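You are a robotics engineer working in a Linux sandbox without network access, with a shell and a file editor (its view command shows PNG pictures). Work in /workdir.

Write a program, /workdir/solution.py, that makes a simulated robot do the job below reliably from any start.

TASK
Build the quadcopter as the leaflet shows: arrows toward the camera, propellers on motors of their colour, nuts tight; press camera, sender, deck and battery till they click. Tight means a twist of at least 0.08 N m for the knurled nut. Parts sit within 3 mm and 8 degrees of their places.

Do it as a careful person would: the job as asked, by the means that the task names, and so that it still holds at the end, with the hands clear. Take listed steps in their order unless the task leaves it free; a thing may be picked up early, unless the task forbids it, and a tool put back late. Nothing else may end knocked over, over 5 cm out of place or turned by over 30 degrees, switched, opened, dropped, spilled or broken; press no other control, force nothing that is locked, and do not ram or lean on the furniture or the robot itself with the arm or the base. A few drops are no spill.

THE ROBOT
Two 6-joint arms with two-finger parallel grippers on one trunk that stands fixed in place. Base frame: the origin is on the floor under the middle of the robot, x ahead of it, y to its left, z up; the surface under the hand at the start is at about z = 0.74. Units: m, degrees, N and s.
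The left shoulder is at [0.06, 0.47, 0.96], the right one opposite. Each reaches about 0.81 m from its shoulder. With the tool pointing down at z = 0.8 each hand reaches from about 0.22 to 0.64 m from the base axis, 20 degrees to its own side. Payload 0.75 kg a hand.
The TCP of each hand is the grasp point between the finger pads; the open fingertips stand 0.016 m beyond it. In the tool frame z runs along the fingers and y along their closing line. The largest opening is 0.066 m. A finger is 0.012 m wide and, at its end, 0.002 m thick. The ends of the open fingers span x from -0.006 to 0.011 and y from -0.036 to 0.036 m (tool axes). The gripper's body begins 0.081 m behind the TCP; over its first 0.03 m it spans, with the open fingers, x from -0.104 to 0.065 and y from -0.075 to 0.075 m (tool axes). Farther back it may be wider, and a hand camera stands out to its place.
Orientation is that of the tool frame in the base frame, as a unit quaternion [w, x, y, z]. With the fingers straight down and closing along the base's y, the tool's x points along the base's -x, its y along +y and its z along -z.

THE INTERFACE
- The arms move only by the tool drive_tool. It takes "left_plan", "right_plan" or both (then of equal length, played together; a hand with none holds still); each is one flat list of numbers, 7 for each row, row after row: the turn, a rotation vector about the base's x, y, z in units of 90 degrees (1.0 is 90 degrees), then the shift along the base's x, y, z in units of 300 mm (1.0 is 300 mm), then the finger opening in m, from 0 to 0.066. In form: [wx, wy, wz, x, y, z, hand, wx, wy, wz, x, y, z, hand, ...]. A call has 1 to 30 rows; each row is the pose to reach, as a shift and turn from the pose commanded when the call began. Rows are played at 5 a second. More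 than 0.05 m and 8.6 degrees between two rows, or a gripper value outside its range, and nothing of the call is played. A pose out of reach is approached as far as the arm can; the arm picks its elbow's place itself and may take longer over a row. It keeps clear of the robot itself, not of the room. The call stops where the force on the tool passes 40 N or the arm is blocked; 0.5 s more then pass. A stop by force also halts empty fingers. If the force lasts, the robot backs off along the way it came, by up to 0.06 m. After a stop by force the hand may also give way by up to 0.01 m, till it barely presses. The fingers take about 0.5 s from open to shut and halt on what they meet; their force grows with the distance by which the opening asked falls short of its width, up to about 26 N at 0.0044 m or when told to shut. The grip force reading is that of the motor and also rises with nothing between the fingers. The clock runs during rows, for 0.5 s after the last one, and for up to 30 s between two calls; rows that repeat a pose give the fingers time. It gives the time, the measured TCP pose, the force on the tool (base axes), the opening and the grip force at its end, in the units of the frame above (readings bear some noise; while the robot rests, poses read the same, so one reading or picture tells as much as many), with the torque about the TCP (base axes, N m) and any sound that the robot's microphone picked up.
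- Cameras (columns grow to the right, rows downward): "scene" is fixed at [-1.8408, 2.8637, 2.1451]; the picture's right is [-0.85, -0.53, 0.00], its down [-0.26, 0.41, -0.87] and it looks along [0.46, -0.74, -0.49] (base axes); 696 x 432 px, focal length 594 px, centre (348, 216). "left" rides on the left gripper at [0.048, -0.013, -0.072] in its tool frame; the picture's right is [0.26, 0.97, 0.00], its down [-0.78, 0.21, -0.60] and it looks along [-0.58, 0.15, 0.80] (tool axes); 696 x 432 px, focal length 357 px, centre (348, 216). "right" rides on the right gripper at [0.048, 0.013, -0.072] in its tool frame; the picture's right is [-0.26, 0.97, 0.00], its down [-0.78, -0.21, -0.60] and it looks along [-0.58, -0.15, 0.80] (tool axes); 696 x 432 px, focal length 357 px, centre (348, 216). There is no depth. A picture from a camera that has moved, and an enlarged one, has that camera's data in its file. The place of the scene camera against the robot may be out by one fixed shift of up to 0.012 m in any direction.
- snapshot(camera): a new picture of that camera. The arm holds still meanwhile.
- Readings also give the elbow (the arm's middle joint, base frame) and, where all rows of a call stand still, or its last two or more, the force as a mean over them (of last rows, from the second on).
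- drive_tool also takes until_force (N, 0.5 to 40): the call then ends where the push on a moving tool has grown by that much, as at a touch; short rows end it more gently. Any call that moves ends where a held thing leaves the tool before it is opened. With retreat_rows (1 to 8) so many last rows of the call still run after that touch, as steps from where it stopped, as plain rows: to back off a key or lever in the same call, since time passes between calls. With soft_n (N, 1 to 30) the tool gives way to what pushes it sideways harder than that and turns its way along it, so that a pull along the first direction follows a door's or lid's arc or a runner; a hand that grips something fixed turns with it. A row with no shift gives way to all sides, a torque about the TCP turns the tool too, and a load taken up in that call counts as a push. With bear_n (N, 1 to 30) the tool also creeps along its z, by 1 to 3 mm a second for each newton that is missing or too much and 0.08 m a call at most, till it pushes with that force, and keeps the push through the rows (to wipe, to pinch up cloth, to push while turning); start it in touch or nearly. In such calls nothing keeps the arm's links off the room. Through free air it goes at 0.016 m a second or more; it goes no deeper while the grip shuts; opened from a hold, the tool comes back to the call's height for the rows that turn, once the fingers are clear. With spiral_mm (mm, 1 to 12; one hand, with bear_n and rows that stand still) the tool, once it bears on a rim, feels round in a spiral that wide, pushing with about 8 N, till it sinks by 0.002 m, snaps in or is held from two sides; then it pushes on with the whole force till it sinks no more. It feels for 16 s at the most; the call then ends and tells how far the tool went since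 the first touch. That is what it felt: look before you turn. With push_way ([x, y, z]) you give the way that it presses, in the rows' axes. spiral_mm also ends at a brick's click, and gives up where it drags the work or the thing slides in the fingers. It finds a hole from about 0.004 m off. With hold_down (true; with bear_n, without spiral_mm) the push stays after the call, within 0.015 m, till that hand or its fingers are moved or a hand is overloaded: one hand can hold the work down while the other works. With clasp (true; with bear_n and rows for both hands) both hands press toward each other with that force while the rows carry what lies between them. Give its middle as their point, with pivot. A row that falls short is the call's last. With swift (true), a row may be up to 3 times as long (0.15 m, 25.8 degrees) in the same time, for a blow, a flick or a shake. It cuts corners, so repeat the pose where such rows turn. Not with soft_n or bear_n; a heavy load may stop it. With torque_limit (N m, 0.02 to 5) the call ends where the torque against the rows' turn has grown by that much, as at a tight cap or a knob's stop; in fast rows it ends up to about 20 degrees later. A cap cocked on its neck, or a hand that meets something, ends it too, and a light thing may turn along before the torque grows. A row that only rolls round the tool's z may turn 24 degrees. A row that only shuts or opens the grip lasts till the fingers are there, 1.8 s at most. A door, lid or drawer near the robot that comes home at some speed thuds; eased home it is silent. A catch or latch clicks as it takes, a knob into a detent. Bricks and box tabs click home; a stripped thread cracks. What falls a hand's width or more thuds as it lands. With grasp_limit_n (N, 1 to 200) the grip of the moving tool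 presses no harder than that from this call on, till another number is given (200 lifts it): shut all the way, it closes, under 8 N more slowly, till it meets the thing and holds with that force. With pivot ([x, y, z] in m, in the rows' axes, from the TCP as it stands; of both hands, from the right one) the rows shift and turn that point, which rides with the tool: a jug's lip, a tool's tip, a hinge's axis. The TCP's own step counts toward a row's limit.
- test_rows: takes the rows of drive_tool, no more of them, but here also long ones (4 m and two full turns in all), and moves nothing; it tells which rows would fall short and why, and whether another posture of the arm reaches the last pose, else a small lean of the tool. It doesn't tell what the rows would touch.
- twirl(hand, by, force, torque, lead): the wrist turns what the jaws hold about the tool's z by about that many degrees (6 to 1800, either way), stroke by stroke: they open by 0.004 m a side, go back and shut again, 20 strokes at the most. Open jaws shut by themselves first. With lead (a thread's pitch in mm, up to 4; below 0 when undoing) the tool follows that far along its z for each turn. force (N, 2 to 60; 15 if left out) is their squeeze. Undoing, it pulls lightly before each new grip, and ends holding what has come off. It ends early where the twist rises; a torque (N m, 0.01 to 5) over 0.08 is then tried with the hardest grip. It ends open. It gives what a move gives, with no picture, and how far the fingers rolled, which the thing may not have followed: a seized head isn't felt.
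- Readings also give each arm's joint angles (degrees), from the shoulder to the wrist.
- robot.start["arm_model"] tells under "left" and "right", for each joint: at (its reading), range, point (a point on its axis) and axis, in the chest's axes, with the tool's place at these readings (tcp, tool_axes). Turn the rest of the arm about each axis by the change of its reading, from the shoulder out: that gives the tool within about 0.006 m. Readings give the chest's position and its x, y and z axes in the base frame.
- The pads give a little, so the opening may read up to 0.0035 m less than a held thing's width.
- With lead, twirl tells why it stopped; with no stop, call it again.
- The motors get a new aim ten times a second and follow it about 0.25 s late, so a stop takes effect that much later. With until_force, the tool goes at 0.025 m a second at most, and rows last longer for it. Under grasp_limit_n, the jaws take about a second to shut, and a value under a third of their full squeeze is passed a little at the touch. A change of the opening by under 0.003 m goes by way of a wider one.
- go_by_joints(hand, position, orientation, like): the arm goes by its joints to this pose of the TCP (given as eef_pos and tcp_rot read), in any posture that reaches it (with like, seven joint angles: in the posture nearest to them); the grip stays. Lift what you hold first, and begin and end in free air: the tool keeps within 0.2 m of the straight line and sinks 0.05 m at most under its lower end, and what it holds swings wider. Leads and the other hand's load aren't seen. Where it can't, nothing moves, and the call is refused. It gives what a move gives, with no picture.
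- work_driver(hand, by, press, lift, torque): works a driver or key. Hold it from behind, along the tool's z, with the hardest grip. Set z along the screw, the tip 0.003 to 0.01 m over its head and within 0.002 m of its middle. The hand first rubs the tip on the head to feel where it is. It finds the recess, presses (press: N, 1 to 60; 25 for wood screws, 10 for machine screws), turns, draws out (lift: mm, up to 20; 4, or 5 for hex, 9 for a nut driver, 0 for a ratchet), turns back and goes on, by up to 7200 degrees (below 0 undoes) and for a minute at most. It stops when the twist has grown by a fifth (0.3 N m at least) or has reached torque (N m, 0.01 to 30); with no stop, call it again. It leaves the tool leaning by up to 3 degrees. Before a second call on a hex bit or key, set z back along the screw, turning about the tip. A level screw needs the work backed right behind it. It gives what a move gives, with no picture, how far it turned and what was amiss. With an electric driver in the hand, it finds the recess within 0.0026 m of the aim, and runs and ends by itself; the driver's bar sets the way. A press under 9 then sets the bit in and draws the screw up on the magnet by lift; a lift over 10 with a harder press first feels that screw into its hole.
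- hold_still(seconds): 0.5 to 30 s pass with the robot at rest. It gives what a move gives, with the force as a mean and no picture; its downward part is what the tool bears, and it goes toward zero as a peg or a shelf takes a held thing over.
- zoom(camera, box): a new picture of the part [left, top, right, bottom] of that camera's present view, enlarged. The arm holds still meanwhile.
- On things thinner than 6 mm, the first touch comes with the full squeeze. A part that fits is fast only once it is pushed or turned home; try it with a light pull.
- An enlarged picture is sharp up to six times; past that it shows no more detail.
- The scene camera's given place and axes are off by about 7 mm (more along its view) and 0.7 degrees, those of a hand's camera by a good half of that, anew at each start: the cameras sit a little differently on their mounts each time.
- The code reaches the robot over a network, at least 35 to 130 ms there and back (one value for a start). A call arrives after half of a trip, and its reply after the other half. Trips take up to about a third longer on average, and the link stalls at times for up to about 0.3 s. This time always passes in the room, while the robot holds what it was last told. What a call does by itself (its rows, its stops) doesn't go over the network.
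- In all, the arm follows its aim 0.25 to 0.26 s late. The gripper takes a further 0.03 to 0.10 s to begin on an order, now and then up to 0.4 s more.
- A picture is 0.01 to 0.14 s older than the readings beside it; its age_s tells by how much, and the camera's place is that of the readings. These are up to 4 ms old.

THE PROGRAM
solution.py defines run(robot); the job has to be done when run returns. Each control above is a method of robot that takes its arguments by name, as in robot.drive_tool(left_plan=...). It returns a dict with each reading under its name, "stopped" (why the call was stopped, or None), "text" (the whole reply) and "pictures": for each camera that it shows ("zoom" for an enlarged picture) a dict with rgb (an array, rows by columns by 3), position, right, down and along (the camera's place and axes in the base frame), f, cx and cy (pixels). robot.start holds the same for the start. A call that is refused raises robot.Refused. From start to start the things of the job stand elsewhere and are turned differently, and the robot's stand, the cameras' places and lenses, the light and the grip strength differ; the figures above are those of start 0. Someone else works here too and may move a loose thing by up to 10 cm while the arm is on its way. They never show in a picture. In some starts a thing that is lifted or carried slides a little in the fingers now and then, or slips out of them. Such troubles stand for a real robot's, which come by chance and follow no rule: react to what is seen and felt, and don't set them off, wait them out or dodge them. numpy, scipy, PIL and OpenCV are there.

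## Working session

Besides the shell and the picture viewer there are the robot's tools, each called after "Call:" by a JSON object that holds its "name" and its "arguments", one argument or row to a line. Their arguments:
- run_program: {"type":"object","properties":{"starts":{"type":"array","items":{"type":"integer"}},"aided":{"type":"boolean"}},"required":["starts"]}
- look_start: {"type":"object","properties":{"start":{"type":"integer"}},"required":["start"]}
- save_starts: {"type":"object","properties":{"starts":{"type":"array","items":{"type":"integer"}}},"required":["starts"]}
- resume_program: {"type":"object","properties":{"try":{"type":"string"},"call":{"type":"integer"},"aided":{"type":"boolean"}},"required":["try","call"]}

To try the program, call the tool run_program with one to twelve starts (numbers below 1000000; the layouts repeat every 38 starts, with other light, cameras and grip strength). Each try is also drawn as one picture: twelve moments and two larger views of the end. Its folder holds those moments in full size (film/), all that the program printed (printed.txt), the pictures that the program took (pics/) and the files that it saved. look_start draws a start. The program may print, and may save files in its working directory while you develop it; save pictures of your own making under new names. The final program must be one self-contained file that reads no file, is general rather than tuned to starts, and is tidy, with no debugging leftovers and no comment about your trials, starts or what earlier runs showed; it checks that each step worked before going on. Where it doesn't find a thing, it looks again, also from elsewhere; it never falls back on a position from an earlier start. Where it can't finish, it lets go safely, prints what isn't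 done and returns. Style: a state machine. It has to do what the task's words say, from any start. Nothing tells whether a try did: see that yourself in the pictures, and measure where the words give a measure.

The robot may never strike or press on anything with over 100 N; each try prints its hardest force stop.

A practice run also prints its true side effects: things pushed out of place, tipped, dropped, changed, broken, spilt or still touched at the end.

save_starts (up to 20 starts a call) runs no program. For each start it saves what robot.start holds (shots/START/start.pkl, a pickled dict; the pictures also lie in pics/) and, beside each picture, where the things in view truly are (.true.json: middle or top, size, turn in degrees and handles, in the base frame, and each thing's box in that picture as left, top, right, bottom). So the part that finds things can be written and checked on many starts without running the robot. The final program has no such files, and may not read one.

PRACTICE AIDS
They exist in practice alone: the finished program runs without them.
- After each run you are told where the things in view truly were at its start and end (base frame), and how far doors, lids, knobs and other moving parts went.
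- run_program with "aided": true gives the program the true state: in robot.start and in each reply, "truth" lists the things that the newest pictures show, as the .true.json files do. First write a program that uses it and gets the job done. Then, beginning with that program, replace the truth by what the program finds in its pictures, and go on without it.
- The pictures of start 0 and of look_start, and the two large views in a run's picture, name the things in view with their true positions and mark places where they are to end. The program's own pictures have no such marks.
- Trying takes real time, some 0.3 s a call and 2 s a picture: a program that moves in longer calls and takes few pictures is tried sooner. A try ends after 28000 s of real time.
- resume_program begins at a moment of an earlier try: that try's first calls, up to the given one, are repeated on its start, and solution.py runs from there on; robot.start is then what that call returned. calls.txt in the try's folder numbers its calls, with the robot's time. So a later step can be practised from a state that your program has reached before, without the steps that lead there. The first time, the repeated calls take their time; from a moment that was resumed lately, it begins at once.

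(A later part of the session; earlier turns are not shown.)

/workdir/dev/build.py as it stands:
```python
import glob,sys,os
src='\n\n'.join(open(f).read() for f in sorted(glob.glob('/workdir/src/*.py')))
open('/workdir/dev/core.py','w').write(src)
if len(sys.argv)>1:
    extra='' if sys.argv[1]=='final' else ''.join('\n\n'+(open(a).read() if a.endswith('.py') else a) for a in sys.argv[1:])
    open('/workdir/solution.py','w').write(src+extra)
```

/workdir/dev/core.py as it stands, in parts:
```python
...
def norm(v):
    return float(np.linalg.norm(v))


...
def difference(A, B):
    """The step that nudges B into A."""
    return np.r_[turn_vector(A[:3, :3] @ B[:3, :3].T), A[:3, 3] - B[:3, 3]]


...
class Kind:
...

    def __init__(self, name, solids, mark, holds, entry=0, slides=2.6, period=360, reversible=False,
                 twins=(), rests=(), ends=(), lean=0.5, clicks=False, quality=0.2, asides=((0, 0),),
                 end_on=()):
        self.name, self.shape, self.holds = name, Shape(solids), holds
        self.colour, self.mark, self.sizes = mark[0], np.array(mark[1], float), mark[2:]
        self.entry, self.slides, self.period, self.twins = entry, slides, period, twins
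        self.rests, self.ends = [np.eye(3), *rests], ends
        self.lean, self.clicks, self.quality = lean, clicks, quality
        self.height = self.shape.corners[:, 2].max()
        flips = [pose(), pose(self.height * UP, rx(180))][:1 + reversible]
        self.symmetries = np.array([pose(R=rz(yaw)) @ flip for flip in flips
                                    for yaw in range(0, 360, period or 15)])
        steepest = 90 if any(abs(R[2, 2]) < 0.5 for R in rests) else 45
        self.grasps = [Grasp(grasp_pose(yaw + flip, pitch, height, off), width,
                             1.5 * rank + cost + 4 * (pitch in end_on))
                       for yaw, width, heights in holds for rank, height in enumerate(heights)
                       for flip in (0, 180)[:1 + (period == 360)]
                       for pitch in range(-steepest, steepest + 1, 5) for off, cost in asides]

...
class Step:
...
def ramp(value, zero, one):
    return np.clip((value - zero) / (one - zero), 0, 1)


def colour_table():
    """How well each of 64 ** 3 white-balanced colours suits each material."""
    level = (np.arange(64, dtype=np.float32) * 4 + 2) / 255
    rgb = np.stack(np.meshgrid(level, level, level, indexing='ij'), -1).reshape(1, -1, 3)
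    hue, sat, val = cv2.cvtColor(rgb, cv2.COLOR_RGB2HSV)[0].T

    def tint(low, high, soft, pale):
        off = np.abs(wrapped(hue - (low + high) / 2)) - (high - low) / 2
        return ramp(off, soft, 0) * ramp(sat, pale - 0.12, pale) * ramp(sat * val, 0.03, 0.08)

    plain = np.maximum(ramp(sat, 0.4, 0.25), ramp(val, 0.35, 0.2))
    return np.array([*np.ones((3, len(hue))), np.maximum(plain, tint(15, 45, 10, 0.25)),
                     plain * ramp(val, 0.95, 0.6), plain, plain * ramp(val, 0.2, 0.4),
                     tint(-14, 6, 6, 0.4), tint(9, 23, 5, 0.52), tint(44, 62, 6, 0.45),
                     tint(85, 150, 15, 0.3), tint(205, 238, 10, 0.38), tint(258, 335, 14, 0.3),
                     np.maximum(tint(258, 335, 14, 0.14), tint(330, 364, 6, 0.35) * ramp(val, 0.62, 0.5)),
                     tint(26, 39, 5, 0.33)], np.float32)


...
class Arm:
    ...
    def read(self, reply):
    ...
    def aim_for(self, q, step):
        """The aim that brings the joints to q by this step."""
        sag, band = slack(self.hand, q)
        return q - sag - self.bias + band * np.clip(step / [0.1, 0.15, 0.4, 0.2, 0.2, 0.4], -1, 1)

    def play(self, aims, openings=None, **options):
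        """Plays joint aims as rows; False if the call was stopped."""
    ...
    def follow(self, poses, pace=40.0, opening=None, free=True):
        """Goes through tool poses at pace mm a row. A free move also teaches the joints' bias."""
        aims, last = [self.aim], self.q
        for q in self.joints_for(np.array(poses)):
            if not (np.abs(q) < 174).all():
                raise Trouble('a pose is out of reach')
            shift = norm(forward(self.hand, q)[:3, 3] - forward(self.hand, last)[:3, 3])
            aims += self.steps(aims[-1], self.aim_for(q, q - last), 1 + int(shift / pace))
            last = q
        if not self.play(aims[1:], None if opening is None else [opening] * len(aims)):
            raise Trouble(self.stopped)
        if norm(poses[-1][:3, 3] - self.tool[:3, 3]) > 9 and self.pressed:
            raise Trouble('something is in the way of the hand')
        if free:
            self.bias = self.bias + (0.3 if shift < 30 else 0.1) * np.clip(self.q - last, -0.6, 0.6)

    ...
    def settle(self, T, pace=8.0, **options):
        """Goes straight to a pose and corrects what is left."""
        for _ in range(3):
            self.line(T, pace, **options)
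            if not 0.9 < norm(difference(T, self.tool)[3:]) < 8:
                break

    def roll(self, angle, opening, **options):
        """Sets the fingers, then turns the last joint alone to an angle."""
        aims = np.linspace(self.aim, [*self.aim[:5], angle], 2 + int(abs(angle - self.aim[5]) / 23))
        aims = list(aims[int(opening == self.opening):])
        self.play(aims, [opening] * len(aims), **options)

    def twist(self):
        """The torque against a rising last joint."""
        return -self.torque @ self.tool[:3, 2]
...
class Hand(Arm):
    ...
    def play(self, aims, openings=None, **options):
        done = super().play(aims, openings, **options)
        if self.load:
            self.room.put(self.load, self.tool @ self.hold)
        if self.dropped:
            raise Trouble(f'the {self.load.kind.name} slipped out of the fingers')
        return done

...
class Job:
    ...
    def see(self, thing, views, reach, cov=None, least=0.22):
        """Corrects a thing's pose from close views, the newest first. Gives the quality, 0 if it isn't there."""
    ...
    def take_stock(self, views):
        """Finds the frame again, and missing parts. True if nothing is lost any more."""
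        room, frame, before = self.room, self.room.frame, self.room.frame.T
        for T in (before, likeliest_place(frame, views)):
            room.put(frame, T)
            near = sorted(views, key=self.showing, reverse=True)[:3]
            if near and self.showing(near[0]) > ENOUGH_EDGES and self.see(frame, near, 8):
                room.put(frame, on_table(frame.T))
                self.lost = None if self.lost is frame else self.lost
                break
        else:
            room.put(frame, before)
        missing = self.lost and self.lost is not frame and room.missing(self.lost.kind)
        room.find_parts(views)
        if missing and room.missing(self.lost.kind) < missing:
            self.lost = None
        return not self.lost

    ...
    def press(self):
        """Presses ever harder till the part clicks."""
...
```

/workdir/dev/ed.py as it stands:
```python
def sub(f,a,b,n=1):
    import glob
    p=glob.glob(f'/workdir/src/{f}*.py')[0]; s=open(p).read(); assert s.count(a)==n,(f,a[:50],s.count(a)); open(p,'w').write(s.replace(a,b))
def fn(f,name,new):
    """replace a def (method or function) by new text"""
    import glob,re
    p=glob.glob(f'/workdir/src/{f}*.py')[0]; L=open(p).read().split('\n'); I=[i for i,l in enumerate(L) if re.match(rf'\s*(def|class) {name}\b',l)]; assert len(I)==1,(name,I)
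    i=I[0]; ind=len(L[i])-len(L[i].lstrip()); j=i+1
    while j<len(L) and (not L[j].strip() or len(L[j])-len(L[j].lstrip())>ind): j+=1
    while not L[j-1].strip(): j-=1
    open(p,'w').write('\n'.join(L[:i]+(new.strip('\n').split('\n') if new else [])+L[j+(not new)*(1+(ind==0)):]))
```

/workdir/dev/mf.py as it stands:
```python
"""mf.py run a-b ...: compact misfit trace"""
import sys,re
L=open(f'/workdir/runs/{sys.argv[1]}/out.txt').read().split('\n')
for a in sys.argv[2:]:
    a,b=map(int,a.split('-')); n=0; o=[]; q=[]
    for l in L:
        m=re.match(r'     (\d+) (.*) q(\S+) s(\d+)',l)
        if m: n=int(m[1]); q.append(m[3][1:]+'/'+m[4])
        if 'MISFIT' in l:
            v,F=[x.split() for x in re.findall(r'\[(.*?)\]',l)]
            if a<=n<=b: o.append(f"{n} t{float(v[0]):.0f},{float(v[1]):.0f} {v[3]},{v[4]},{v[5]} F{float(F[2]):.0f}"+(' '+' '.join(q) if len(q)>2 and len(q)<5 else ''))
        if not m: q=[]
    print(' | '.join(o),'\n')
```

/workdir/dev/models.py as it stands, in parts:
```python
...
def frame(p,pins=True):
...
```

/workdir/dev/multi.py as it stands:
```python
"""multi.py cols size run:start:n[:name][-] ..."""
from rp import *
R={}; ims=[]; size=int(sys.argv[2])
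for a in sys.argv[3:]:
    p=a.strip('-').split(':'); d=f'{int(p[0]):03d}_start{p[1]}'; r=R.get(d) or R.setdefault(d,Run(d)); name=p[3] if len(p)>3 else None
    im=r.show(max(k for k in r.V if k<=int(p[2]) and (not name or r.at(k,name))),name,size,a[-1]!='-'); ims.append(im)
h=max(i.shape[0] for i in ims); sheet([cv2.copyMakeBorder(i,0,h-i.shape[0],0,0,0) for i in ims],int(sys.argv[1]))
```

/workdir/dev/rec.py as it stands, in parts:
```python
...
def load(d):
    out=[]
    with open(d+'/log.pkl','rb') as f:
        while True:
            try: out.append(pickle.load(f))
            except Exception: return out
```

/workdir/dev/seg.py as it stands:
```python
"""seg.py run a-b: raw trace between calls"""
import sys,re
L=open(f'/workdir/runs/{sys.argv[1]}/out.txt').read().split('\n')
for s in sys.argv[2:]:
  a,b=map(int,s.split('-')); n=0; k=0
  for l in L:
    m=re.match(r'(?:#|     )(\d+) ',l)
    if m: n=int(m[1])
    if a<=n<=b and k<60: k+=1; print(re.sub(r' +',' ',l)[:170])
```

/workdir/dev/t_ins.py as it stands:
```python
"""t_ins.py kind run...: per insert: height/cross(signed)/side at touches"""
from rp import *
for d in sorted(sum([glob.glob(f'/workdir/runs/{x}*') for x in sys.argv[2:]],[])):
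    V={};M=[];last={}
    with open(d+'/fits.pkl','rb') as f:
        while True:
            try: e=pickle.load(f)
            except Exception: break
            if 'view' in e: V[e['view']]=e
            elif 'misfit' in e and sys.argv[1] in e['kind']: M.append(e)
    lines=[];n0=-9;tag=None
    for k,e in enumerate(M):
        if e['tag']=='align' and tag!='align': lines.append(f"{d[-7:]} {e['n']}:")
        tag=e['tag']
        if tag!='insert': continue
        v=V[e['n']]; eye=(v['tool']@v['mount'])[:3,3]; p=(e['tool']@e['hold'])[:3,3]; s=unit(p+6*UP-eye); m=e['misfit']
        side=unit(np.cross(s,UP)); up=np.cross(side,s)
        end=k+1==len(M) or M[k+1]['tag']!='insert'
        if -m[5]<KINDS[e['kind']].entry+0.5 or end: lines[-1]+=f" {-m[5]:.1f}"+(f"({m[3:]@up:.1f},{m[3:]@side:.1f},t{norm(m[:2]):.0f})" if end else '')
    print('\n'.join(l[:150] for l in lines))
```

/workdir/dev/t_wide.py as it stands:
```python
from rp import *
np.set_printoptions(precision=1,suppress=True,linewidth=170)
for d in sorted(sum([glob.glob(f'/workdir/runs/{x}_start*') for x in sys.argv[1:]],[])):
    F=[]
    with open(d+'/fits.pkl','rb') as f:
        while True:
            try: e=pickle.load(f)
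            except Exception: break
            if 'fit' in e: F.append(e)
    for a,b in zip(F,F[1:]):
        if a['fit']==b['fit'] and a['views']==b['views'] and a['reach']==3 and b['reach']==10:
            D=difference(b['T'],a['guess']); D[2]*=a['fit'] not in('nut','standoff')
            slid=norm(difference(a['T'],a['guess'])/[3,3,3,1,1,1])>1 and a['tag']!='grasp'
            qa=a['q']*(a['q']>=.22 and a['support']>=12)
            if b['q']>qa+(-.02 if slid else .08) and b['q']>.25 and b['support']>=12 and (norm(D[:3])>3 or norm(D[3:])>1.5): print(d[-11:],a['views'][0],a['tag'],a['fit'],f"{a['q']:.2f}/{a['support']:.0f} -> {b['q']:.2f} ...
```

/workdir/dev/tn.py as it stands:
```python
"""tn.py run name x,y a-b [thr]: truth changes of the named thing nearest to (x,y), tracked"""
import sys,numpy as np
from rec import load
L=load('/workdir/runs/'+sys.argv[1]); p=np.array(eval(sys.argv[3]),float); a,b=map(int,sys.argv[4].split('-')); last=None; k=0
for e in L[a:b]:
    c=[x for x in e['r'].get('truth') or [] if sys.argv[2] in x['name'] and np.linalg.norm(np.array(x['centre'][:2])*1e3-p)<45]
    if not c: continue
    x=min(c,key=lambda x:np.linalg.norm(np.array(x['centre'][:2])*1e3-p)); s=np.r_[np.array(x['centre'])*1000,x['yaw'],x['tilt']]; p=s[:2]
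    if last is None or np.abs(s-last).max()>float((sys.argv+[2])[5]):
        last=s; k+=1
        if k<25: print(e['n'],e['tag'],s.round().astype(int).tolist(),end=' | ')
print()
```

```bash
cd /workdir/dev; python - <<'E'
from ed import *
sub('d','''    return np.array([*np.ones((3, len(hue)))''','''    glaring = ramp(val, 0.88, 0.94) * ramp(sat, 0.5, 0.56)
    orange = np.maximum(tint(9, 23, 5, 0.52), glaring * tint(9, 32, 3, 0.5))
    return np.array([*np.ones((3, len(hue)))''')
sub('d','tint(-14, 6, 6, 0.4), tint(9, 23, 5, 0.52), tint(44','tint(-14, 6, 6, 0.4), orange, tint(44')
E
python build.py; cat > t_q.py <<'E'
"""t_q.py runs: lowest accepted-ish qualities per (kind, state)"""
from rp import *
Q={}
for d in sorted(sum([glob.glob(f'/workdir/runs/{x}_*') for x in sys.argv[2:]],[])):
    with open(d+'/fits.pkl','rb') as f:
        while True:
            try: e=pickle.load(f)
            except Exception: break
            if 'fit' in e and sys.argv[1] in e['fit']: Q.setdefault((e['fit'][:9],e['tag']),[]).append((round(e['q'],2),d.split('start')[1]+f":{e['views'][0]}"))
for k,x in sorted(Q.items()): print(*k,len(x),round(np.median([a for a,_ in x]),2),'|',*[f'{a} {b},' for a,b in sorted(x) if a>.13][:6])
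E
python t_q.py frame 026; python seg.py 026_start73 858-871 | cut -c1-120;  python seg.py 026_start58 0-999 >/dev/null; grep -B12 -A12 " pull " ../runs/026_start58/out.txt | sed 's/  */ /g' | cut -c1-120
```

```text
frame align 462 0.59 | 0.37 73:195, 0.39 73:195, 0.4 62:938, 0.4 72:184, 0.4 72:184, 0.41 62:938,
frame approach 93 0.59 | 0.39 62:924, 0.4 72:916, 0.44 58:738, 0.45 68:722, 0.47 55:1111, 0.47 59:189,
frame calibrate 22 0.54 | 0.43 55:64, 0.46 55:68, 0.48 73:68, 0.49 64:72, 0.51 55:57, 0.52 55:59,
frame check 48 0.48 | 0.33 73:1008, 0.35 73:1006, 0.37 105:941, 0.39 55:1175, 0.42 55:1183, 0.42 58:927,
frame grasp 77 0.6 | 0.42 55:75, 0.45 59:78, 0.46 105:78, 0.47 105:80, 0.47 79:674, 0.5 72:820,
frame insert 1649 0.59 | 0.34 62:940, 0.37 55:600, 0.38 72:681, 0.4 55:602, 0.42 55:588, 0.42 55:594,
frame inspect 253 0.57 | 0.41 72:1028, 0.44 105:366, 0.44 105:936, 0.44 72:690, 0.45 55:680, 0.45 73:208,
frame pull 2 0.38 | 0.22 58:224, 0.55 58:224,
frame screw 388 0.58 | 0.39 79:625, 0.41 55:861, 0.41 79:628, 0.42 79:648, 0.43 105:630, 0.43 105:832,
frame search 11 0.41 | 0.23 55:934, 0.38 55:829, 0.38 79:834, 0.39 59:852, 0.41 55:810, 0.43 55:953,
frame set_down 25 0.61 | 0.48 105:85, 0.5 55:357, 0.52 79:676, 0.56 55:88, 0.57 68:805, 0.59 55:486,
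frame straighten 18 0.6 | 0.39 55:981, 0.4 55:989, 0.42 55:978, 0.56 62:958, 0.56 62:963, 0.56 62:977,
frame survey 118 0.46 | 0.16 72:33, 0.16 79:33, 0.19 79:35, 0.3 66:22, 0.31 59:39, 0.38 62:92,
frame tighten 52 0.59 | 0.44 105:645, 0.44 79:651, 0.45 105:859, 0.46 62:760, 0.47 55:1039, 0.48 59:921,
 861 nut q0.73 s76 [-0.1 0.1 4. 0.7 0.2 -0. ]
 865 nut q0.73 s76 [-0. 0.1 -0.1 0.3 0.1 -0.1]
 869 nut q0.75 s78 [-0. 0. -1.5 0.4 -0.1 -0. ]
GRASP: the fingers did not get round the nut
#870 recover 2049s
 212 camera q0.72 s66 [-0.1 -0.1 -0.3 0. 0. 0. ]
 212 frame q0.63 s469 [ 0.1 -0.2 0.4 -1.1 0.7 -1. ]
 MISFIT camera [ 0.1 0.2 0.7 -1.9 3.1 -6.5] F [-4.9 7.1 6.4] 
 214 camera q0.71 s66 [-0. 0. 0.4 -0. -0.1 -0. ]
 214 frame q0.63 s371 [ 0.2 -0.3 -0.2 -0. -0.4 -0.9]
 MISFIT camera [-0.8 -1. -0.7 3.2 -1.3 -4.3] F [-4.7 7.6 0.7] 
 216 camera q0.76 s64 [-0.2 0.1 -0.1 0. -0. 0. ]
 216 frame q0.61 s359 [ 0.2 -0.1 -0. -0.4 0.2 -1.2]
 MISFIT camera [-0.7 -0.6 0.3 1.8 -0.6 -2.6] F [-2.8 4.6 2.8] 
 sounds F [-2.8 4.6 2.8] tq [0.01, 0.12, 0.01]
#217 press 501s
 sounds F [ 3.3 -4.2 19.7] tq [0.12, 0.23, 0.04]
#222 pull 510s
 224 camera q0.64 s60 [-0.3 0.7 -0.2 0.3 0.1 0.2]
 224 frame q0.22 s149 [ 0.3 -0.8 0.6 -0.8 0.9 5.3]
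 224 frame q0.55 s353 [-0.1 -1.5 0.6 -1.1 -0.9 -0.2]
 sounds snap F [-1.7 0.4 7.8] tq [0.14, -0.08, 0.01]
#226 release 520s
#229 inspect 526s
 230 frame q0.61 s487 [ 0.1 -0.3 0.2 -1.7 2.3 -1.1]
#231 choose 528s
MOVE sender left cost 0.3 tilt 0 0 gaps 13.0 13.0 from [333. 99.2 740. ] to [290.2 -20. 749.6] seat
#231 approach 529s
 232 sender q0.59 s107 [ 0.2 0.2 1.4 -0.2 1.1 -0.5]
 232 frame q0.65 s284 [ 0.3 -0.1 -0.1 0.1 0.7 -0.3]
```

```bash
cd /workdir/dev; cat > cl.py <<'E'
"""cl.py run hand a-b: calls"""
from rp import *
np.set_printoptions(precision=1,suppress=True,linewidth=170)
L=load('/workdir/runs/'+sys.argv[1]); h=sys.argv[2]; a,b=map(int,sys.argv[3].split('-'))
for e in L[a:b+1]:
    R=e['r']
    if R and h+'_eef_pos' in R and e['name']!='snapshot': print(e['n'],e['tag'],np.array(R[h+'_eef_pos'])*1e3,R[h+'_contact_force'],f"w{R[h+'_width']*1e3:.1f}",R.get('heard') or '',(R['stopped'] or '')[:50])
E
python cl.py 026_start58 left 195-228; python mf.py 026_start58 195-217 | head; python seg.py 026_start73 845-858 | cut -c1-120; python cl.py 026_start73 right 855-869; python multi.py 5 300 26:58:212:cam 26:58:216:cam 26:58:224:cam 26:58:230 26:73:869
```

```text
195 grasp [456.4 284.4 794.6] [1.0, -0.2, -3.0] w17.9  
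197 carry [423.9 -23.1 798. ] [-0.7, 1.5, 1.6] w17.9  
199 align [423.5 -22.7 787.2] [3.6, -5.2, -1.8] w17.9  
201 insert [423.5 -22.9 785.4] [-5.8, 7.5, 1.2] w17.9  
203 insert [424.1 -23.7 785.2] [0.1, 0.4, 1.8] w17.9  
205 insert [423.9 -23.6 784.2] [-0.2, -0.7, 1.3] w17.9  
207 insert [423.8 -23.4 781.1] [-6.1, 8.6, 3.6] w17.9  
209 insert [424.3 -23.9 780.8] [2.9, -3.9, 9.8] w17.9  
211 insert [425.5 -25.4 785.3] [-4.9, 7.1, 6.4] w17.9  
213 insert [420.9 -22.1 783.2] [-4.7, 7.6, 0.7] w17.9  
215 insert [421.8 -22.7 781.1] [-2.8, 4.6, 2.8] w17.9  
217 press [422.4 -23.1 781. ] [2.1, -2.6, 8.7] w17.9  
218 press [422.6 -23.2 780.9] [3.4, -4.4, 12.4] w17.9  
219 press [422.8 -23.5 780.8] [2.7, -4.8, 14.5] w17.9  
220 press [423.  -23.7 780.8] [4.0, -5.1, 16.8] w17.9  
221 press [424.  -23.5 780.1] [3.3, -4.2, 19.7] w17.9  
222 pull [424.4 -22.4 777. ] [-5.3, 7.8, -1.7] w17.9 snap 
223 pull [423.7 -21.7 787.5] [0.7, -1.0, -5.7] w17.9  
225 pull [423.4 -21.2 777. ] [-1.7, 0.4, 7.8] w17.9  
226 release [423.4 -21.2 777. ] [3.4, -5.7, 7.3] w17.9  
227 release [421.6 -20.  772.8] [3.8, -5.7, 0.0] w27.0  
228 release [421.8 -21.3 810.9] [1.2, -1.6, -2.9] w26.8  
198 t-1,-0 -0.1,-0.7,-19.2 F2 .66/62 .66/555 .69/64 .66/555 | 200 t-1,-0 1.1,-1.3,-8.4 F-2 | 202 t-0,-0 1.3,-0.8,-6.5 F1 | 204 t-0,-0 0.8,0.,-6.4 F2 | 206 t-0,-0 1.,-0.1,-5.3 F1 | 208 t-0,-0 1.1,-0.4,-2.5 F4 | 210 t-0,-0 0.7,0.2,-2.3 F10 | 212 t0,0 -1.9,3.1,-6.5 F6 | 214 t-1,-1 3.2,-1.3,-4.3 F1 | 216 t-1,-1 1.8,-0.6,-2.6 F3 

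#853 choose 2030s
MOVE nut right cost 1.7 tilt 5 5 gaps 8.0 13.0 from [ 617.1 -321. 743.7] to [ 383.9 -230.6 783.4] seat
#853 approach 2030s
 854 nut q0.83 s87 [ 0. -0.1 -1. 0.5 0.1 0.1]
#855 grasp 2034s
 856 nut q0.77 s160 [ 0. 0. -0.7 0. -0. -0.2]
855 grasp [ 616.1 -333.1  781.4] [-8.0, -1.7, 0.7] w31.0  
857 grasp [ 616.2 -332.2  777.1] [-4.2, -1.5, 1.3] w25.0  
858 grasp [ 617.9 -332.1  769.6] [-3.7, -1.1, 7.9] w25.0  
859 grasp [ 618.6 -331.7  769.4] [-2.6, -1.1, 8.4] w25.0  
860 grasp [ 618.7 -331.7  769.3] [-0.2, -0.3, 10.6] w25.0  
862 grasp [ 618.9 -331.6  769.4] [-9.6, -3.6, 10.2] w25.0  
863 grasp [ 618.9 -331.6  769.2] [-9.4, -2.8, 12.4] w25.0  
864 grasp [ 619.  -331.5  769.2] [-3.1, -0.6, 14.8] w25.0  
866 grasp [ 619.4 -331.6  769.2] [-7.9, -2.7, 14.6] w25.0  
867 grasp [ 619.5 -331.6  769.2] [-10.0, -3.3, 16.9] w25.0  
868 grasp [ 619.6 -331.7  769.2] [-3.3, -1.5, 18.4] w25.0  
```

View /tmp/m.png

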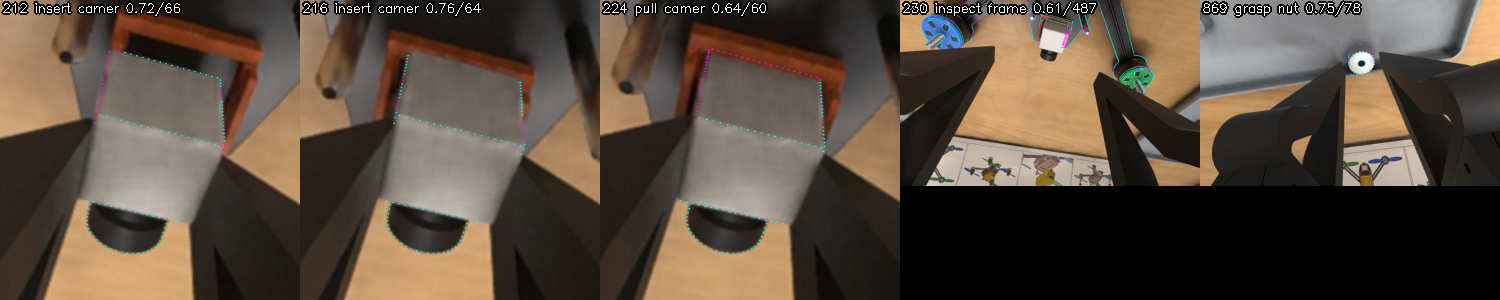

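```bash
cd /workdir/dev; for k in camera sender deck battery; do echo -n "$k: "; python t_ins.py $k 025 026 | grep -oE "[-0-9.]+\(" | tr -d '(' | sort -n | tr '\n' ' '; echo; done; for k in power spacer flight prop; do echo -n "$k: "; python t_ins.py $k 025 026 | grep -oE "[-0-9.]+\(" | tr -d '(' | sort -n | tail -8 | tr '\n' ' '; echo;  python t_ins.py $k 026 | awk '{print NF-2}' | sort -n | tail -5 | tr '\n' ' '; echo; done; python - <<'E'
import re,glob
for d in sorted(glob.glob('/workdir/runs/026_*')):
    t=open(d+'/out.txt').read(); print(d[-8:],[int(b)-int(a) for a,b in re.findall(r'#(\d+) press.*\n.*\n#(\d+) ',t)],end='; ')
E
for s in 62 64; do grep -E "blades|straighten|^MOVE|screw|tighten" ../runs/026_start$s/out.txt | cut -c1-44 | grep -B4 -A3 straighten | sed 's/  */ /g' | tr '\n' '|'; echo; echo; done
```

```text
camera: -0.8 -0.7 -0.7 -0.6 -0.3 0.0 0.1 0.1 0.1 0.1 0.1 0.2 0.2 0.3 0.3 0.3 0.3 0.3 0.3 0.4 0.4 1.1 1.9 2.6 5.6 5.7 
sender: -2.5 -1.7 -1.7 -0.8 -0.7 -0.5 -0.5 -0.5 -0.4 -0.4 -0.4 -0.3 -0.2 0.0 0.1 0.2 0.2 0.2 0.3 0.3 0.3 0.3 1.0 
deck: -0.1 -0.1 -0.0 0.0 0.1 0.2 0.3 0.5 0.5 0.5 0.7 0.7 0.7 0.8 0.8 0.9 0.9 0.9 1.0 1.0 1.0 1.1 1.2 
battery: -0.7 -0.6 -0.5 -0.3 -0.3 -0.2 -0.2 -0.2 -0.1 -0.1 -0.1 0.1 0.2 0.2 0.2 0.3 0.3 0.3 0.4 
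power: 1.8 2.2 2.2 2.4 2.6 2.6 2.8 3.5 
5 6 6 7 8 
spacer: 0.4 0.5 0.6 0.6 0.6 0.7 0.7 0.8 
6 6 6 6 6 
flight: 1.5 1.7 1.7 1.9 2.3 2.3 2.7 4.2 
6 6 7 7 8 
prop: 0.4 0.4 0.4 0.5 0.6 0.9 1.1 6.9 
13 13 14 14 15 
start105 [1, 1, 1, 0]; _start55 [0, 0, 1, 0]; _start56 [1, 0, 1, 0]; _start58 [5, 1, 0, 0]; _start59 [1, 0, 0, 0]; _start62 [2, 0, 0, 0]; _start64 [1, 0, 0, 0]; _start66 [1, 0, 1, 0]; _start68 [0, 0, 2, 0]; _start72 [1, 1, 1, 0]; _start73 [0, 1, 0, 1]; _start79 [0, 1, 1, 0];  blades 0.2 -0.2 0.5 -0.5|#909 tighten 2324s|MOVE nut left cost 0.1 tilt 0 1 gaps 13.0 13| blades 1.4 -0.2 -0.7 -58.9|#956 straighten 2418s| blades 1.4 -0.4 -0.7 -59.2| blades 1.4 -0.4 -0.7 -59.0| blades -0.1 1.1 -0.7 -31.5|#978 straighten 2450s| blades -0.1 1.1 -0.7 -31.4| blades -0.1 1.1 -0.7 -31.4| blades -0.1 1.1 -0.7 -6.6|#998 straighten 2483s| blades -0.1 1.1 -0.7 -6.6| blades -0.1 1.1 -0.7 -6.6| blades -0.1 1.1 -0.7 -3.2|

 blades 0.3 0.4 0.0 -0.1|#742 tighten 1834s|MOVE nut left cost 0.5 tilt 5 5 gaps 13.0 13| blades 0.3 0.4 0.4 39.1|#781 straighten 1915s| blades 0.3 0.4 0.4 39.0| blades 0.3 0.4 0.4 38.7| blades 0.3 0.4 0.4 10.9|#800 straighten 1950s| blades 0.3 0.4 0.4 11.0| blades 0.3 0.4 0.4 11.2| blades 0.3 0.4 0.4 2.3|
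```

```bash
cd /workdir/dev; grep -A1 "^MOVE nut left" ../runs/026_start6[24]/out.txt | sed 's/  */ /g' | cut -c18-140; python tn.py 026_start62 "green propeller" 458,-76 920-956 | head -8; python tn.py 026_start64 "green propeller" 481,-90 750-782 | head -8;  python tn.py 026_start64 "green propeller" 299,54 750-782 | head -8
```

```text
62/out.txt:MOVE nut left cost 0.0 tilt 0 0 gaps 13.0 13.0 from [288.4 166.6 740. ] to [472.1 76.6 783. ] seat
62/out.txt-#845 approach 2128s

62/out.txt:MOVE nut left cost 0.1 tilt 0 1 gaps 13.0 13.0 from [323. 23.2 740. ] to [306. 86.4 783.9] seat
62/out.txt-#923 approach 2360s

64/out.txt:MOVE nut left cost 0.5 tilt 5 5 gaps 13.0 13.0 from [363. 71.8 741. ] to [293.4 38.7 783.3] seat
64/out.txt-#755 approach 1872s

64/out.txt:MOVE nut left cost 0.0 tilt 0 0 gaps 13.0 13.0 from [304.8 -12.9 739.7] to [459.6 65.3 783. ] seat
64/out.txt-#911 approach 2238s
924 approach [464, -83, 774, -61, 0] | 
780 inspect [482, -93, 774, -132, 0] | 
756 approach [295, 43, 774, -170, 0] | 
```

```bash
cd /workdir/dev; grep -E "^#.* (approach|carry|screw|tighten|release)|^MOVE" ../runs/026_start62/out.txt | sed 's/  */ /g' | awk '/^#/{n=substr($1,2)+0} n>740&&n<930' | cut -c1-110 | tr '\n' '|'; echo; python tn.py 026_start62 "green propeller" 462,-83 600-925 | head -8 | cut -c1-900; grep -E "^#.* (approach|carry|screw|tighten|release)|^MOVE" ../runs/026_start64/out.txt | sed 's/  */ /g' | awk '/^#/{n=substr($1,2)+0} n>580&&n<790' | cut -c1-110 | tr '\n' '|'; echo; python tn.py 026_start64 "green propeller" 481,-90 560-782 | head -8 | cut -c1-900
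```

```text
#759 tighten 1870s|MOVE nut right cost 0.0 tilt 0 0 gaps 13.0 13.0 from [ 376.7 -224.8 743.8] to [305.2 -85.6 782.6] seat|#774 approach 1904s|#784 carry 1918s|#794 release 1934s|#799 screw 1943s|#829 tighten 2089s|MOVE nut left cost 0.0 tilt 0 0 gaps 13.0 13.0 from [288.4 166.6 740. ] to [472.1 76.6 783. ] seat|#845 approach 2128s|#854 carry 2141s|#866 release 2163s|#871 screw 2173s|#909 tighten 2324s|MOVE nut left cost 0.1 tilt 0 1 gaps 13.0 13.0 from [323. 23.2 740. ] to [306. 86.4 783.9] seat|#923 approach 2360s|
600 grasp [471, -83, 774, -180, 0] | 735 screw [469, -85, 775, 180, 0] | 752 screw [469, -86, 774, -60, 0] | 771 tighten [466, -87, 774, -60, 0] | 924 approach [464, -83, 774, -61, 0] | 
#583 carry 1223s|#603 release 1262s|MOVE nut right cost 0.3 tilt 0 0 gaps 13.0 13.0 from [ 264.5 -282.6 740.8] to [480.8 -93. 782.7] seat|#608 approach 1272s|#619 carry 1290s|#629 release 1319s|#634 screw 1329s|#674 tighten 1549s|MOVE nut right cost 0.3 tilt 0 0 gaps 13.0 13.0 from [344.6 -38.3 741. ] to [ 318.8 -123.9 782.9] seat|#687 approach 1583s|#701 carry 1602s|#711 release 1633s|#716 screw 1643s|#742 tighten 1834s|MOVE nut left cost 0.5 tilt 5 5 gaps 13.0 13.0 from [363. 71.8 741. ] to [293.4 38.7 783.3] seat|#755 approach 1872s|#768 carry 1887s|#776 release 1905s|
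574 approach [485, -89, 774, -170, 0] | 655 screw [484, -92, 774, -170, 0] | 661 screw [485, -91, 778, -170, 1] | 662 screw [485, -92, 774, -170, 0] | 668 screw [485, -92, 774, -131, 0] | 780 inspect [482, -93, 774, -132, 0] | 
```

```bash
cd /workdir/dev; sed -i "s/,R.get('heard') or ''/,R[h+'_joint angles'][6],R.get('heard') or ''/" cl.py; python cl.py 026_start64 right 634-674 | cut -c1-120; python cl.py 026_start62 right 733-759 | cut -c1-120
```

```text
634 screw [481.6 -81.6 829.8] [8.3, 8.4, -1.7] w65.7 -165.8  
636 screw [480.5 -83.1 802.2] [-4.2, -3.9, 0.3] w29.8 -165.9  
637 screw [480.6 -83.  802.2] [-4.3, -3.7, 1.2] w29.8 -165.9  
639 screw [481.9 -81.6 803.3] [-6.4, -6.3, 0.2] w29.8 -165.9  
640 screw [481.5 -81.9 803.6] [0.2, 0.2, -0.4] w29.8 -166.0  
641 screw [482.1 -81.8 803.7] [0.6, 0.4, 0.5] w29.8 -165.8  
642 screw [482.3 -82.3 803.1] [3.3, 2.5, -0.1] w14.7 165.9  
643 screw [482.3 -82.7 803.3] [0.8, 0.0, -1.5] w29.6 -165.5  
645 screw [481.1 -83.7 802.8] [-5.5, -5.5, 0.4] w29.6 -166.1  
646 screw [481.6 -83.8 801.7] [-3.4, -2.9, 1.8] w15.5 165.5  
647 screw [481.8 -83.9 801. ] [0.5, 0.2, 0.4] w30.7 -165.8  
649 screw [481.6 -84.6 800.4] [-0.4, -0.1, 1.3] w15.5 165.1  
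650 screw [481.3 -84.9 797.8] [-2.2, -1.4, 0.2] w30.7 -165.7  
652 screw [483.2 -83.  801.7] [5.3, 6.1, -1.6] w30.7 -166.0  
653 screw [482.6 -84.  799.8] [6.5, 5.4, -1.0] w30.7 -166.0  
654 screw [482.5 -83.1 803.3] [-4.3, -3.4, -1.1] w30.7 -166.1  
655 screw [482.7 -83.9 803.1] [1.7, 1.6, -0.1] w14.7 165.3  
656 screw [482.6 -83.8 803.4] [-1.0, -1.0, -1.6] w29.6 -165.9  
658 screw [480.9 -85.3 797.4] [3.8, 3.8, 0.1] w29.6 -166.2  
659 screw [481.  -85.8 797.4] [-0.3, 0.6, -2.7] w29.6 -166.0  
660 screw [481.1 -85.8 797.7] [0.1, 0.0, -1.6] w29.6 -165.9  
661 screw [482.1 -84.1 802.7] [-4.6, -3.9, -3.1] w15.5 165.7  
662 screw [482.4 -84.1 802.7] [-1.1, -0.8, -0.7] w29.6 -165.7  
664 screw [483.4 -84.5 801.9] [0.7, 0.9, 0.5] w29.6 -165.9  
665 screw [483.4 -84.7 801.5] [-2.4, 0.1, 1.9] w29.6 -165.9  
666 screw [483.4 -84.8 801.5] [-1.3, -0.8, 1.8] w29.6 -165.9  
667 screw [483.3 -84.8 800.3] [-4.4, -3.6, 2.4] w15.8 165.3  
668 screw [480.9 -87.7 792.5] [0.5, 0.7, 0.3] w30.7 -165.9  
670 screw [482.7 -86.8 795.3] [3.0, 2.0, -2.7] w30.7 -166.0  
671 screw [482.4 -85.9 796.8] [3.3, 4.0, -2.4] w30.7 -166.0  
672 screw [482.5 -85.8 797.2] [3.0, 3.7, -2.7] w30.7 -166.0  
673 screw [482.5 -85.5 798.7] [4.6, 3.6, -0.6] w14.7 -39.8  
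674 tighten [483.7 -84.3 801.1] [-1.5, -1.2, -1.9] w29.6 -165.9  
733 screw [470.8 -83.7 800.9] [1.1, 1.6, -3.0] w30.0 -166.2  
734 screw [470.9 -83.7 801.4] [6.0, 6.6, -1.0] w30.0 -166.2  
735 screw [469.5 -84.9 801.6] [-2.0, -1.1, -0.5] w15.8 165.6  
736 screw [471.2 -82.8 804.8] [2.5, 1.3, -0.7] w30.0 -165.4  
738 screw [471.  -82.9 803.6] [5.7, 5.5, -2.3] w30.0 -166.2  
739 screw [470.2 -84.5 800.4] [7.8, 7.2, -2.4] w30.0 -165.9  
740 screw [468.9 -85.2 802.3] [6.4, 6.4, -2.2] w30.0 -166.2  
741 screw [468.4 -86.4 801.9] [3.8, 3.6, -0.2] w15.4 165.3  
742 screw [469.7 -85.  805.5] [4.9, 3.6, -1.5] w30.5 -165.8  
744 screw [469.5 -85.8 801.2] [0.3, 0.3, 0.9] w30.5 -165.9  
745 screw [469.6 -85.4 799.8] [0.8, 0.1, 4.8] w14.9 165.7  
746 screw [468.1 -86.8 796.1] [-0.9, -0.1, -0.1] w29.8 -165.9  
748 screw [469.  -85.7 800.7] [6.3, 7.8, -2.1] w29.8 -166.0  
749 screw [470.1 -86.4 801.1] [-0.6, -1.6, 1.0] w29.8 -166.0  
750 screw [469.7 -87.1 798.9] [-4.4, -3.1, 1.2] w29.8 -165.9  
751 screw [469.4 -86.7 798.1] [-3.7, -3.2, 3.1] w15.8 165.5  
752 screw [468.3 -87.1 795.5] [-5.0, -4.8, 0.7] w30.0 -165.6  
754 screw [468.6 -86.9 798.3] [7.4, 7.6, -2.2] w30.0 -166.0  
755 screw [468.1 -87.9 797.5] [-1.7, 0.1, 0.6] w15.4 165.5  
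756 screw [468.5 -87.4 798.8] [2.8, 4.0, -1.3] w30.5 -165.8  
758 screw [468.5 -87.2 799.6] [7.2, 5.6, 0.3] w14.9 -40.2  
759 tighten [468.6 -87.1 800. ] [-1.0, -0.8, -2.1] w30.0 -165.6  
```

```bash
cd /workdir/dev; python - <<'E'
from ed import *
fn('e','roll','''
    def roll(self, angle, opening, **options):
        """Sets the fingers, then turns the last joint to an angle. The others are eased lest they creep."""
        eased = self.aim_for(self.q, np.zeros(6))[:5]
        aims = np.linspace([*eased, self.aim[5]], [*eased, angle], 2 + int(abs(angle - self.aim[5]) / 23))
        aims = list(aims[int(opening == self.opening):])
        self.play(aims, [opening] * len(aims), **options)
''')
sub('e','        if free:\n','        if free and self.force[2] < 6:\n')
sub('e','''            if not 0.9 < norm(difference(T, self.tool)[3:]) < 8:''','''            if self.force[2] > 7.5 or not 0.9 < norm(difference(T, self.tool)[3:]) < 8:''')
sub('c','slides=2.6','slides=2.0')
sub('k','self.see(frame, near, 8):','self.see(frame, near, 8, least=frame.kind.quality):')
E
python build.py; cat > t_sink.py <<'E'
from rp import *
for d in sorted(glob.glob(f'/workdir/runs/{sys.argv[1]}_*')):
    L=[e for e in load(d) if e['name']=='drive_tool' and e['r']]; S=[]; F=[]
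    for a,b in zip(L,L[1:]):
        h='left' if 'left_plan' in b['kw'] else 'right'
        if b['tag'] in('screw','tighten') and b['r'][h+'_joint angles'][6]-a['r'][h+'_joint angles'][6] and abs(b['r'][h+'_joint angles'][6]-a['r'][h+'_joint angles'][6])>100 and .025<b['r'][h+'_width']<.04: S.append(1e3*(b['r'][h+'_eef_pos'][2]-a['r'][h+'_eef_pos'][2]))
        if b['tag'] in('approach','carry','grasp'): F.append(b['r'][h+'_contact_force'][2])
    if S: print(d[-8:],np.round(np.percentile(S,[0,10,50,90,100]),1),'Fz free',np.round(np.percentile(F,[50,95,99]),1))
E
python t_sink.py 026; python t_lost.py 0:101 2>&1 | tail -4 | cut -c1-200
```

```text
start105 [-0.8 -0.3  0.2  1.1  1.5] Fz free [0.7 2.5 3.7]
_start55 [-2.4 -1.3  0.   1.4  2.2] Fz free [1.  2.4 3. ]
_start56 [-3.6 -1.4 -0.1  0.9  1. ] Fz free [1.2 3.7 6.7]
_start58 [-3.9 -2.1  0.   0.7  3.3] Fz free [0.6 2.4 3.3]
_start59 [-3.1 -2.   0.5  1.2  4.1] Fz free [0.9 2.7 4.4]
_start62 [-4.7 -2.9  0.2  2.7  3.6] Fz free [1.1 3.  4.8]
_start64 [-7.8 -2.8 -0.2  1.1  2.4] Fz free [0.9 2.5 4.8]
_start66 [-2.2 -0.6  0.   0.5  3.1] Fz free [1.  2.6 3.5]
_start68 [-2.3 -1.2 -0.2  1.   1.5] Fz free [0.9 2.6 4.3]
_start72 [-2.9 -1.8  0.3  1.2  2.1] Fz free [0.6 2.2 2.8]
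_start73 [-3.8 -2.5  0.   1.7  1.9] Fz free [ 1.   5.5 14.9]
_start79 [-2.2 -0.9  0.   0.5  1.6] Fz free [1.2 3.6 5.9]
51 battery tilt 19 away 145 seen 1 -> [(9, 97)] 1s
68 nut tilt 180 away 1 seen 4 -> [(2, 0)] 1s
77 nut tilt 180 away 5 seen 4 -> [(4, 0)] 1s
ok 81 of 87
```

```bash
cd /workdir/runs; grep -c "slipped" 02[13456]_*/out.txt | grep -v ":0" | tr '\n' ' '; echo; cd ../dev; python t_wide.py 026 | cut -c1-110 | head -30; python t_lost.py 0:101 2>&1 | head -4 | cut -c1-200; sed -n 135,320p ../src/i_plan.py
```

```text
021_start10/out.txt:2 021_start6/out.txt:1 021_start7/out.txt:2 023_start2/out.txt:1 023_start29/out.txt:1 023_start31/out.txt:2 024_start40/out.txt:1 025_start57/out.txt:1 025_start65/out.txt:1 025_start69/out.txt:1 025_start90/out.txt:1 
026_start55 1099 set_down battery 0.29/86 -> 0.29/90 slid [ 0.3  0.1 -0.2 -2.  -0.3  0.3]
026_start55 1122 set_down battery 0.40/137 -> 0.43/147 slid [-2.7 -0.6  1.1 -1.   0.2 -1.1]
026_start64 197 align camera 0.64/64 -> 0.78/76 slid [-0.  -0.8  0.7  0.2  0.4 -2.4]
026_start64 229 align sender 0.42/66 -> 0.47/72 slid [ 0.1 -0.3 -0.   0.2 -0.5 -2.4]
026_start68 310 insert standoff 0.59/50 -> 0.62/55 slid [-2.1 -2.7  0.   0.5 -0.6  1.3]
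3 nut tilt 180 away 2 seen 4 -> [(1, 0)] 1s
24 nut tilt 0 away 5 seen 4 -> [] 0s
49 nut tilt 180 away 110 seen 3 -> [(1, 0)] 1s
51 battery tilt 19 away 145 seen 1 -> [(9, 97)] 1s
        lane = np.array([blade.T @ pose(R=rz(angle * part)) for part in (0, 0.5, 1)])
        cost, gap, _ = self.ways(np.eye(4)[None], BLADE_HOLDS, lane, room.heights([blade]))
        total = cost.sum(0)
        hand, hold = np.unravel_index(total.argmin(), total.shape)
        move = Move(total.min(), blade, self.hands[hand], BLADE_HOLDS[hold], blade.T,
                    gap[0, hand, hold], lane[2], gap[2, hand, hold], 0, True)
        return move if np.isfinite(move.cost) else None

    def clearing(self, part, keep_free=()):
        """A move that takes a loose part to a free spot where it can be picked up again, or None."""
        others = [thing for thing in self.room.things() if thing is not part]
        later = Heights(self.room.ground, others + list(keep_free))
        spots = self.spots(part, later)
        distance = np.linalg.norm(spots[:, :2, 3] - part.T[:2, 3], axis=1)
        extra = distance / 100 + 9 * (distance < 50) * bool(keep_free)
        return self.transfer(part, spots, self.room.heights([part]),
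                             extra + self.ease(part.kind, spots, later).clip(0, 20))

    def righting(self, part):
        """A move toward turning a part that lies upside down or on its side on to an end, or None."""
        kind, heights, rest = part.kind, self.room.heights([part]), part.kind.rest(part.T)
        if not kind.ends or any(rest[2] @ R[2] > 0.9 for R in (np.eye(3), *kind.ends)):
            return None
        return self.transfer(part, self.spots(part, heights, kind.ends), heights,
                             grasps=kind.turnovers(rest))

    def sparing(self, steps):
        """A move that takes away a loose part that the propellers would shut in, or None."""
        room = self.room
        blades = [Thing(step.kind.shape, room.frame.T @ step.seat) for step in steps
                  if {step.kind, steps[0].kind} <= set(PROPELLERS.values())]
        for part in room.loose():
            if any(norm(blade.middle - part.middle) < 110 + part.shape.radius for blade in blades):
                now = room.heights([part])
                costs = [self.ease(part.kind, part.T[None], h)[0] for h in (now, Heights(now.cells, blades))]
                move = costs[1] > costs[0] + REGRASP and self.clearing(part, blades)
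                if move:
                    return move
        return None

    def unblocking(self, steps):
        """A move that takes away the neighbour that is in the way of the next step, or None."""
        for part in self.room.loose(steps[0].kind):
            for other in self.room.loose():
                gap = min(norm(other.middle - near.middle) - near.shape.radius for near in (part, self.room.frame))
                if other is not part and gap < 60 + other.shape.radius and self.mounting(steps, [other]):
                    move = self.clearing(other, [part])
                    if move:
                        return move
        return None

    def effort(self, places, steps):
        """A rough cost of the coming steps and of the table's near edge, for each place of the frame."""
        edge = self.room.from_edge(apply_all(places, FEET)).min(1)
        total = 4 * ramp(edge, 45, 15) + 12 * (edge < 12)
        for order, step in enumerate(steps):
            costs, reaches = [], []
            for hand in HANDS:
                out = ((places @ step.seat)[:, :3, 3] - SHOULDER[hand]) * [1, 1, 0]
                reaches.append(np.linalg.norm(out, axis=1) - EASY_REACH)
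                along = [np.abs((unit(out) * (places[:, :3, :3] @ rz(yaw)[:, 0])).sum(1))
                         for hold in step.kind.holds
                         for yaw in range(hold[0], hold[0] + 180, step.kind.period or 15)]
                sine = reaches[-1] / (215 * np.max(along, 0) + 1)
                far = [norm((part.middle - SHOULDER[hand])[:2]) > 640
                       for part in self.room.loose(step.kind)] or [0]
                costs.append(2 * (np.degrees(np.arcsin(sine.clip(0, 1))) / 20) ** 2
                             + 5 * np.mean(far) + 0.3 * ramp(reaches[-1], -40, 0))
            unturnable = 12 * (step.kind is NUT) * (np.min(reaches, 0) > 0)
            total += 0.9 ** order * np.minimum(np.min(costs, 0) + unturnable, 14)
        return total

    def frame_places(self):
        """The places where the frame could stand if no loose part were in the way."""
        room, frame = self.room, self.room.frame
        points = room.points_of(frame)
        points = points[np.abs(points[:, :2]).max(1) > 75][::2]
        fixed, places = Heights(room.ground, room.trays), []
        grid = np.array([pose([x, y, TABLE]) for x in range(300, 561, 10) for y in range(-300, 301, 12)])
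        for yaw in range(0, 360, 10):
            row = grid @ pose(R=rz(yaw))
            row = row[on_map(room.bare, apply_all(row, FEET) - [24, 0, 0]).all(1)]
            places.append(row[fixed.clearance(apply_all(row, points), 9) > -1])
        return np.concatenate(places)

    def blocking(self, thing, places):
        """Which loose parts are in the way of a thing, for each of some places."""
        shadow = Heights(0 * self.room.ground, self.room.with_riders(thing))
        back, loose = thing.T @ np.linalg.inv(places), self.room.loose()
        blocked = np.zeros((len(places), len(loose)), bool)
        for column, part in zip(blocked.T, loose):
            if part is not thing:
                column[:] = shadow.under(apply_all(back @ part.T, part.shape.points), 12).max(1) > TABLE
        return blocked

    def making_room(self, move, places):
        """The move itself if these places are free for its thing, else one that clears them."""
        thing = move.thing
        parts = itertools.compress(self.room.loose(), self.blocking(thing, places).any(0))
        ghosts = [Thing(rider.shape, shifted(place @ inv(thing.T) @ rider.T, [7 * i, 7 * j, 0]))
                  for place in places for rider in self.room.with_riders(thing) for i, j in CORNERS]
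        moves = [self.clearing(part, ghosts) for part in parts] + [move]
        return moves[0] if all(moves) else None

    def relocating(self, steps, ready, needed):
        """A move toward a place of the frame that is better, or one that works at all, or None."""
        room, frame, here = self.room, self.room.frame, self.room.frame.T
        places = self.frame_places()
        blocked = self.blocking(frame, places)
        in_hand = any(hand.load is frame for hand in self.hands)
        extra = (self.effort(places, steps) + (1000 if in_hand else 5) * blocked.sum(1)
                 + np.linalg.norm((places - here) @ np.diag([40, 0, 0, 1]), axis=(1, 2)) / 200)
        limit = np.inf if needed else self.effort(here[None], steps)[0] - FRAME_MOVE
        for _ in range(6):
            best = np.argsort(extra)[:400]
            best = best[extra[best] < limit]
            move = self.transfer(frame, places[best], room.heights(room.assembly()), extra[best])
            if not move or move.cost > limit:
                return self.dragging(frame) if len(best) and not move and not in_hand else None
            place = places[best[move.index]]
            in_the_way = list(itertools.compress(room.loose(), blocked[best[move.index]]))
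            room.put(frame, place)
            works = (not ready or any(part.kind is ready[0].kind for part in in_the_way)
                     or self.mounting(ready, in_the_way))
            room.put(frame, here)
            move = works and self.making_room(move, place[None])
            if move:
                return move
            extra[np.linalg.norm((places - place) @ [100, 0, 0, 1], axis=1) < 35] = np.inf
        return None

    def dragging(self, thing):
        """A move that slides a thing that no hand can lift toward the robot, and tips it if it
        stands on edge, or None."""
        room, kind, fixed = self.room, thing.kind, self.room.trays
        heights, plain = room.heights(room.with_riders(thing)), np.eye(4)[None]
        if np.isfinite(self.ease(kind, thing.T[None], heights)[0]):
            return None
        fixed = Heights(room.ground, fixed if thing is room.frame else fixed + room.assembly())
        tip = np.r_[38 * unit(np.cross(thing.T[:3, 2], UP)), 0, 0, 0] * (kind.slant(thing.T) > 40)
        lanes = [np.array([nudged(thing.T, part * (tip + np.r_[0, 0, 0, length * rz(angle)[:, 0]]))
                           for part in (0.3, 0.6, 1)])
                 for angle in range(105, 256, 15) for length in (25, 45, 70)]
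        lanes = [lane for lane in lanes
                 if fixed.clearance(apply_all(lane, room.points_of(thing)), 3).min() > -3 - 3 * tip.any()]
        tugs = kind.tugs(thing.T)
        costs = self.ways(plain, tugs, thing.T[None], heights)[0, 0].min(0)
        tugs, moves = [tugs[i] for i in np.argsort(costs)[:60]], []
        for index, lane in enumerate(lanes):
            cost, gap, _ = self.ways(plain, tugs, np.r_[thing.T[None], lane], heights)
            total = (cost[0] + cost[1:].max(0) + 5 * self.blocking(thing, lane).any(0).sum()
                     + min(self.ease(kind, lane[2:], fixed)[0], 20 - norm(lane[2] - thing.T) / 20))
            hand, tug = np.unravel_index(total.argmin(), total.shape)
            if np.isfinite(total.min()):
                moves.append(Move(total.min(), thing, self.hands[hand], tugs[tug], thing.T,
                                  gap[0, hand, tug], lane[2], gap[3, hand, tug], index, True))
        move = min(moves, key=lambda move: move.cost, default=None)
        return move and self.making_room(move, lanes[move.index])

    def dropping(self, load):
        """A move that frees the hand, or None."""
        return self.relocating([], [], True) if load is self.room.frame else self.clearing(load)

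    def plan(self, steps):
        """The next move for the steps that are still to do, or None."""
        kind = steps[0].kind
        ready = [step for step in steps if step.kind is kind and not step.part]
        for hand in self.hands:
            if hand.load is self.room.frame:
                return self.relocating(steps, [], True)
            if hand.load:
                worth_trying = hand.load.kind is kind and hand.tries < 2
                return worth_trying and self.mounting(ready) or self.clearing(hand.load)

        def for_any_part(way):
            return next(filter(None, map(way, self.room.loose(kind))), None)

        return (self.relocating(steps, ready, False) or self.sparing(steps) or self.mounting(ready)
                or for_any_part(self.righting) or self.unblocking(ready) or for_any_part(self.dragging)
                or self.relocating(steps, ready, True))
```

```bash
cd /workdir/runs/026_start68; ls film | tr '\n' ' '; python - <<'E'
import cv2
im=cv2.imread('film.png'); print(im.shape); h=im.shape[0]
cv2.imwrite('/tmp/m.png',im[int(h*0.55):])
E
```

```text
00_0s.png 01_38s.png 02_78s.png 03_141s.png 04_198s.png 05_273s.png 06_375s.png 07_522s.png 08_719s.png 09_849s.png 10_991s.png 11_1146s.png (1000, 1280, 3)
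```

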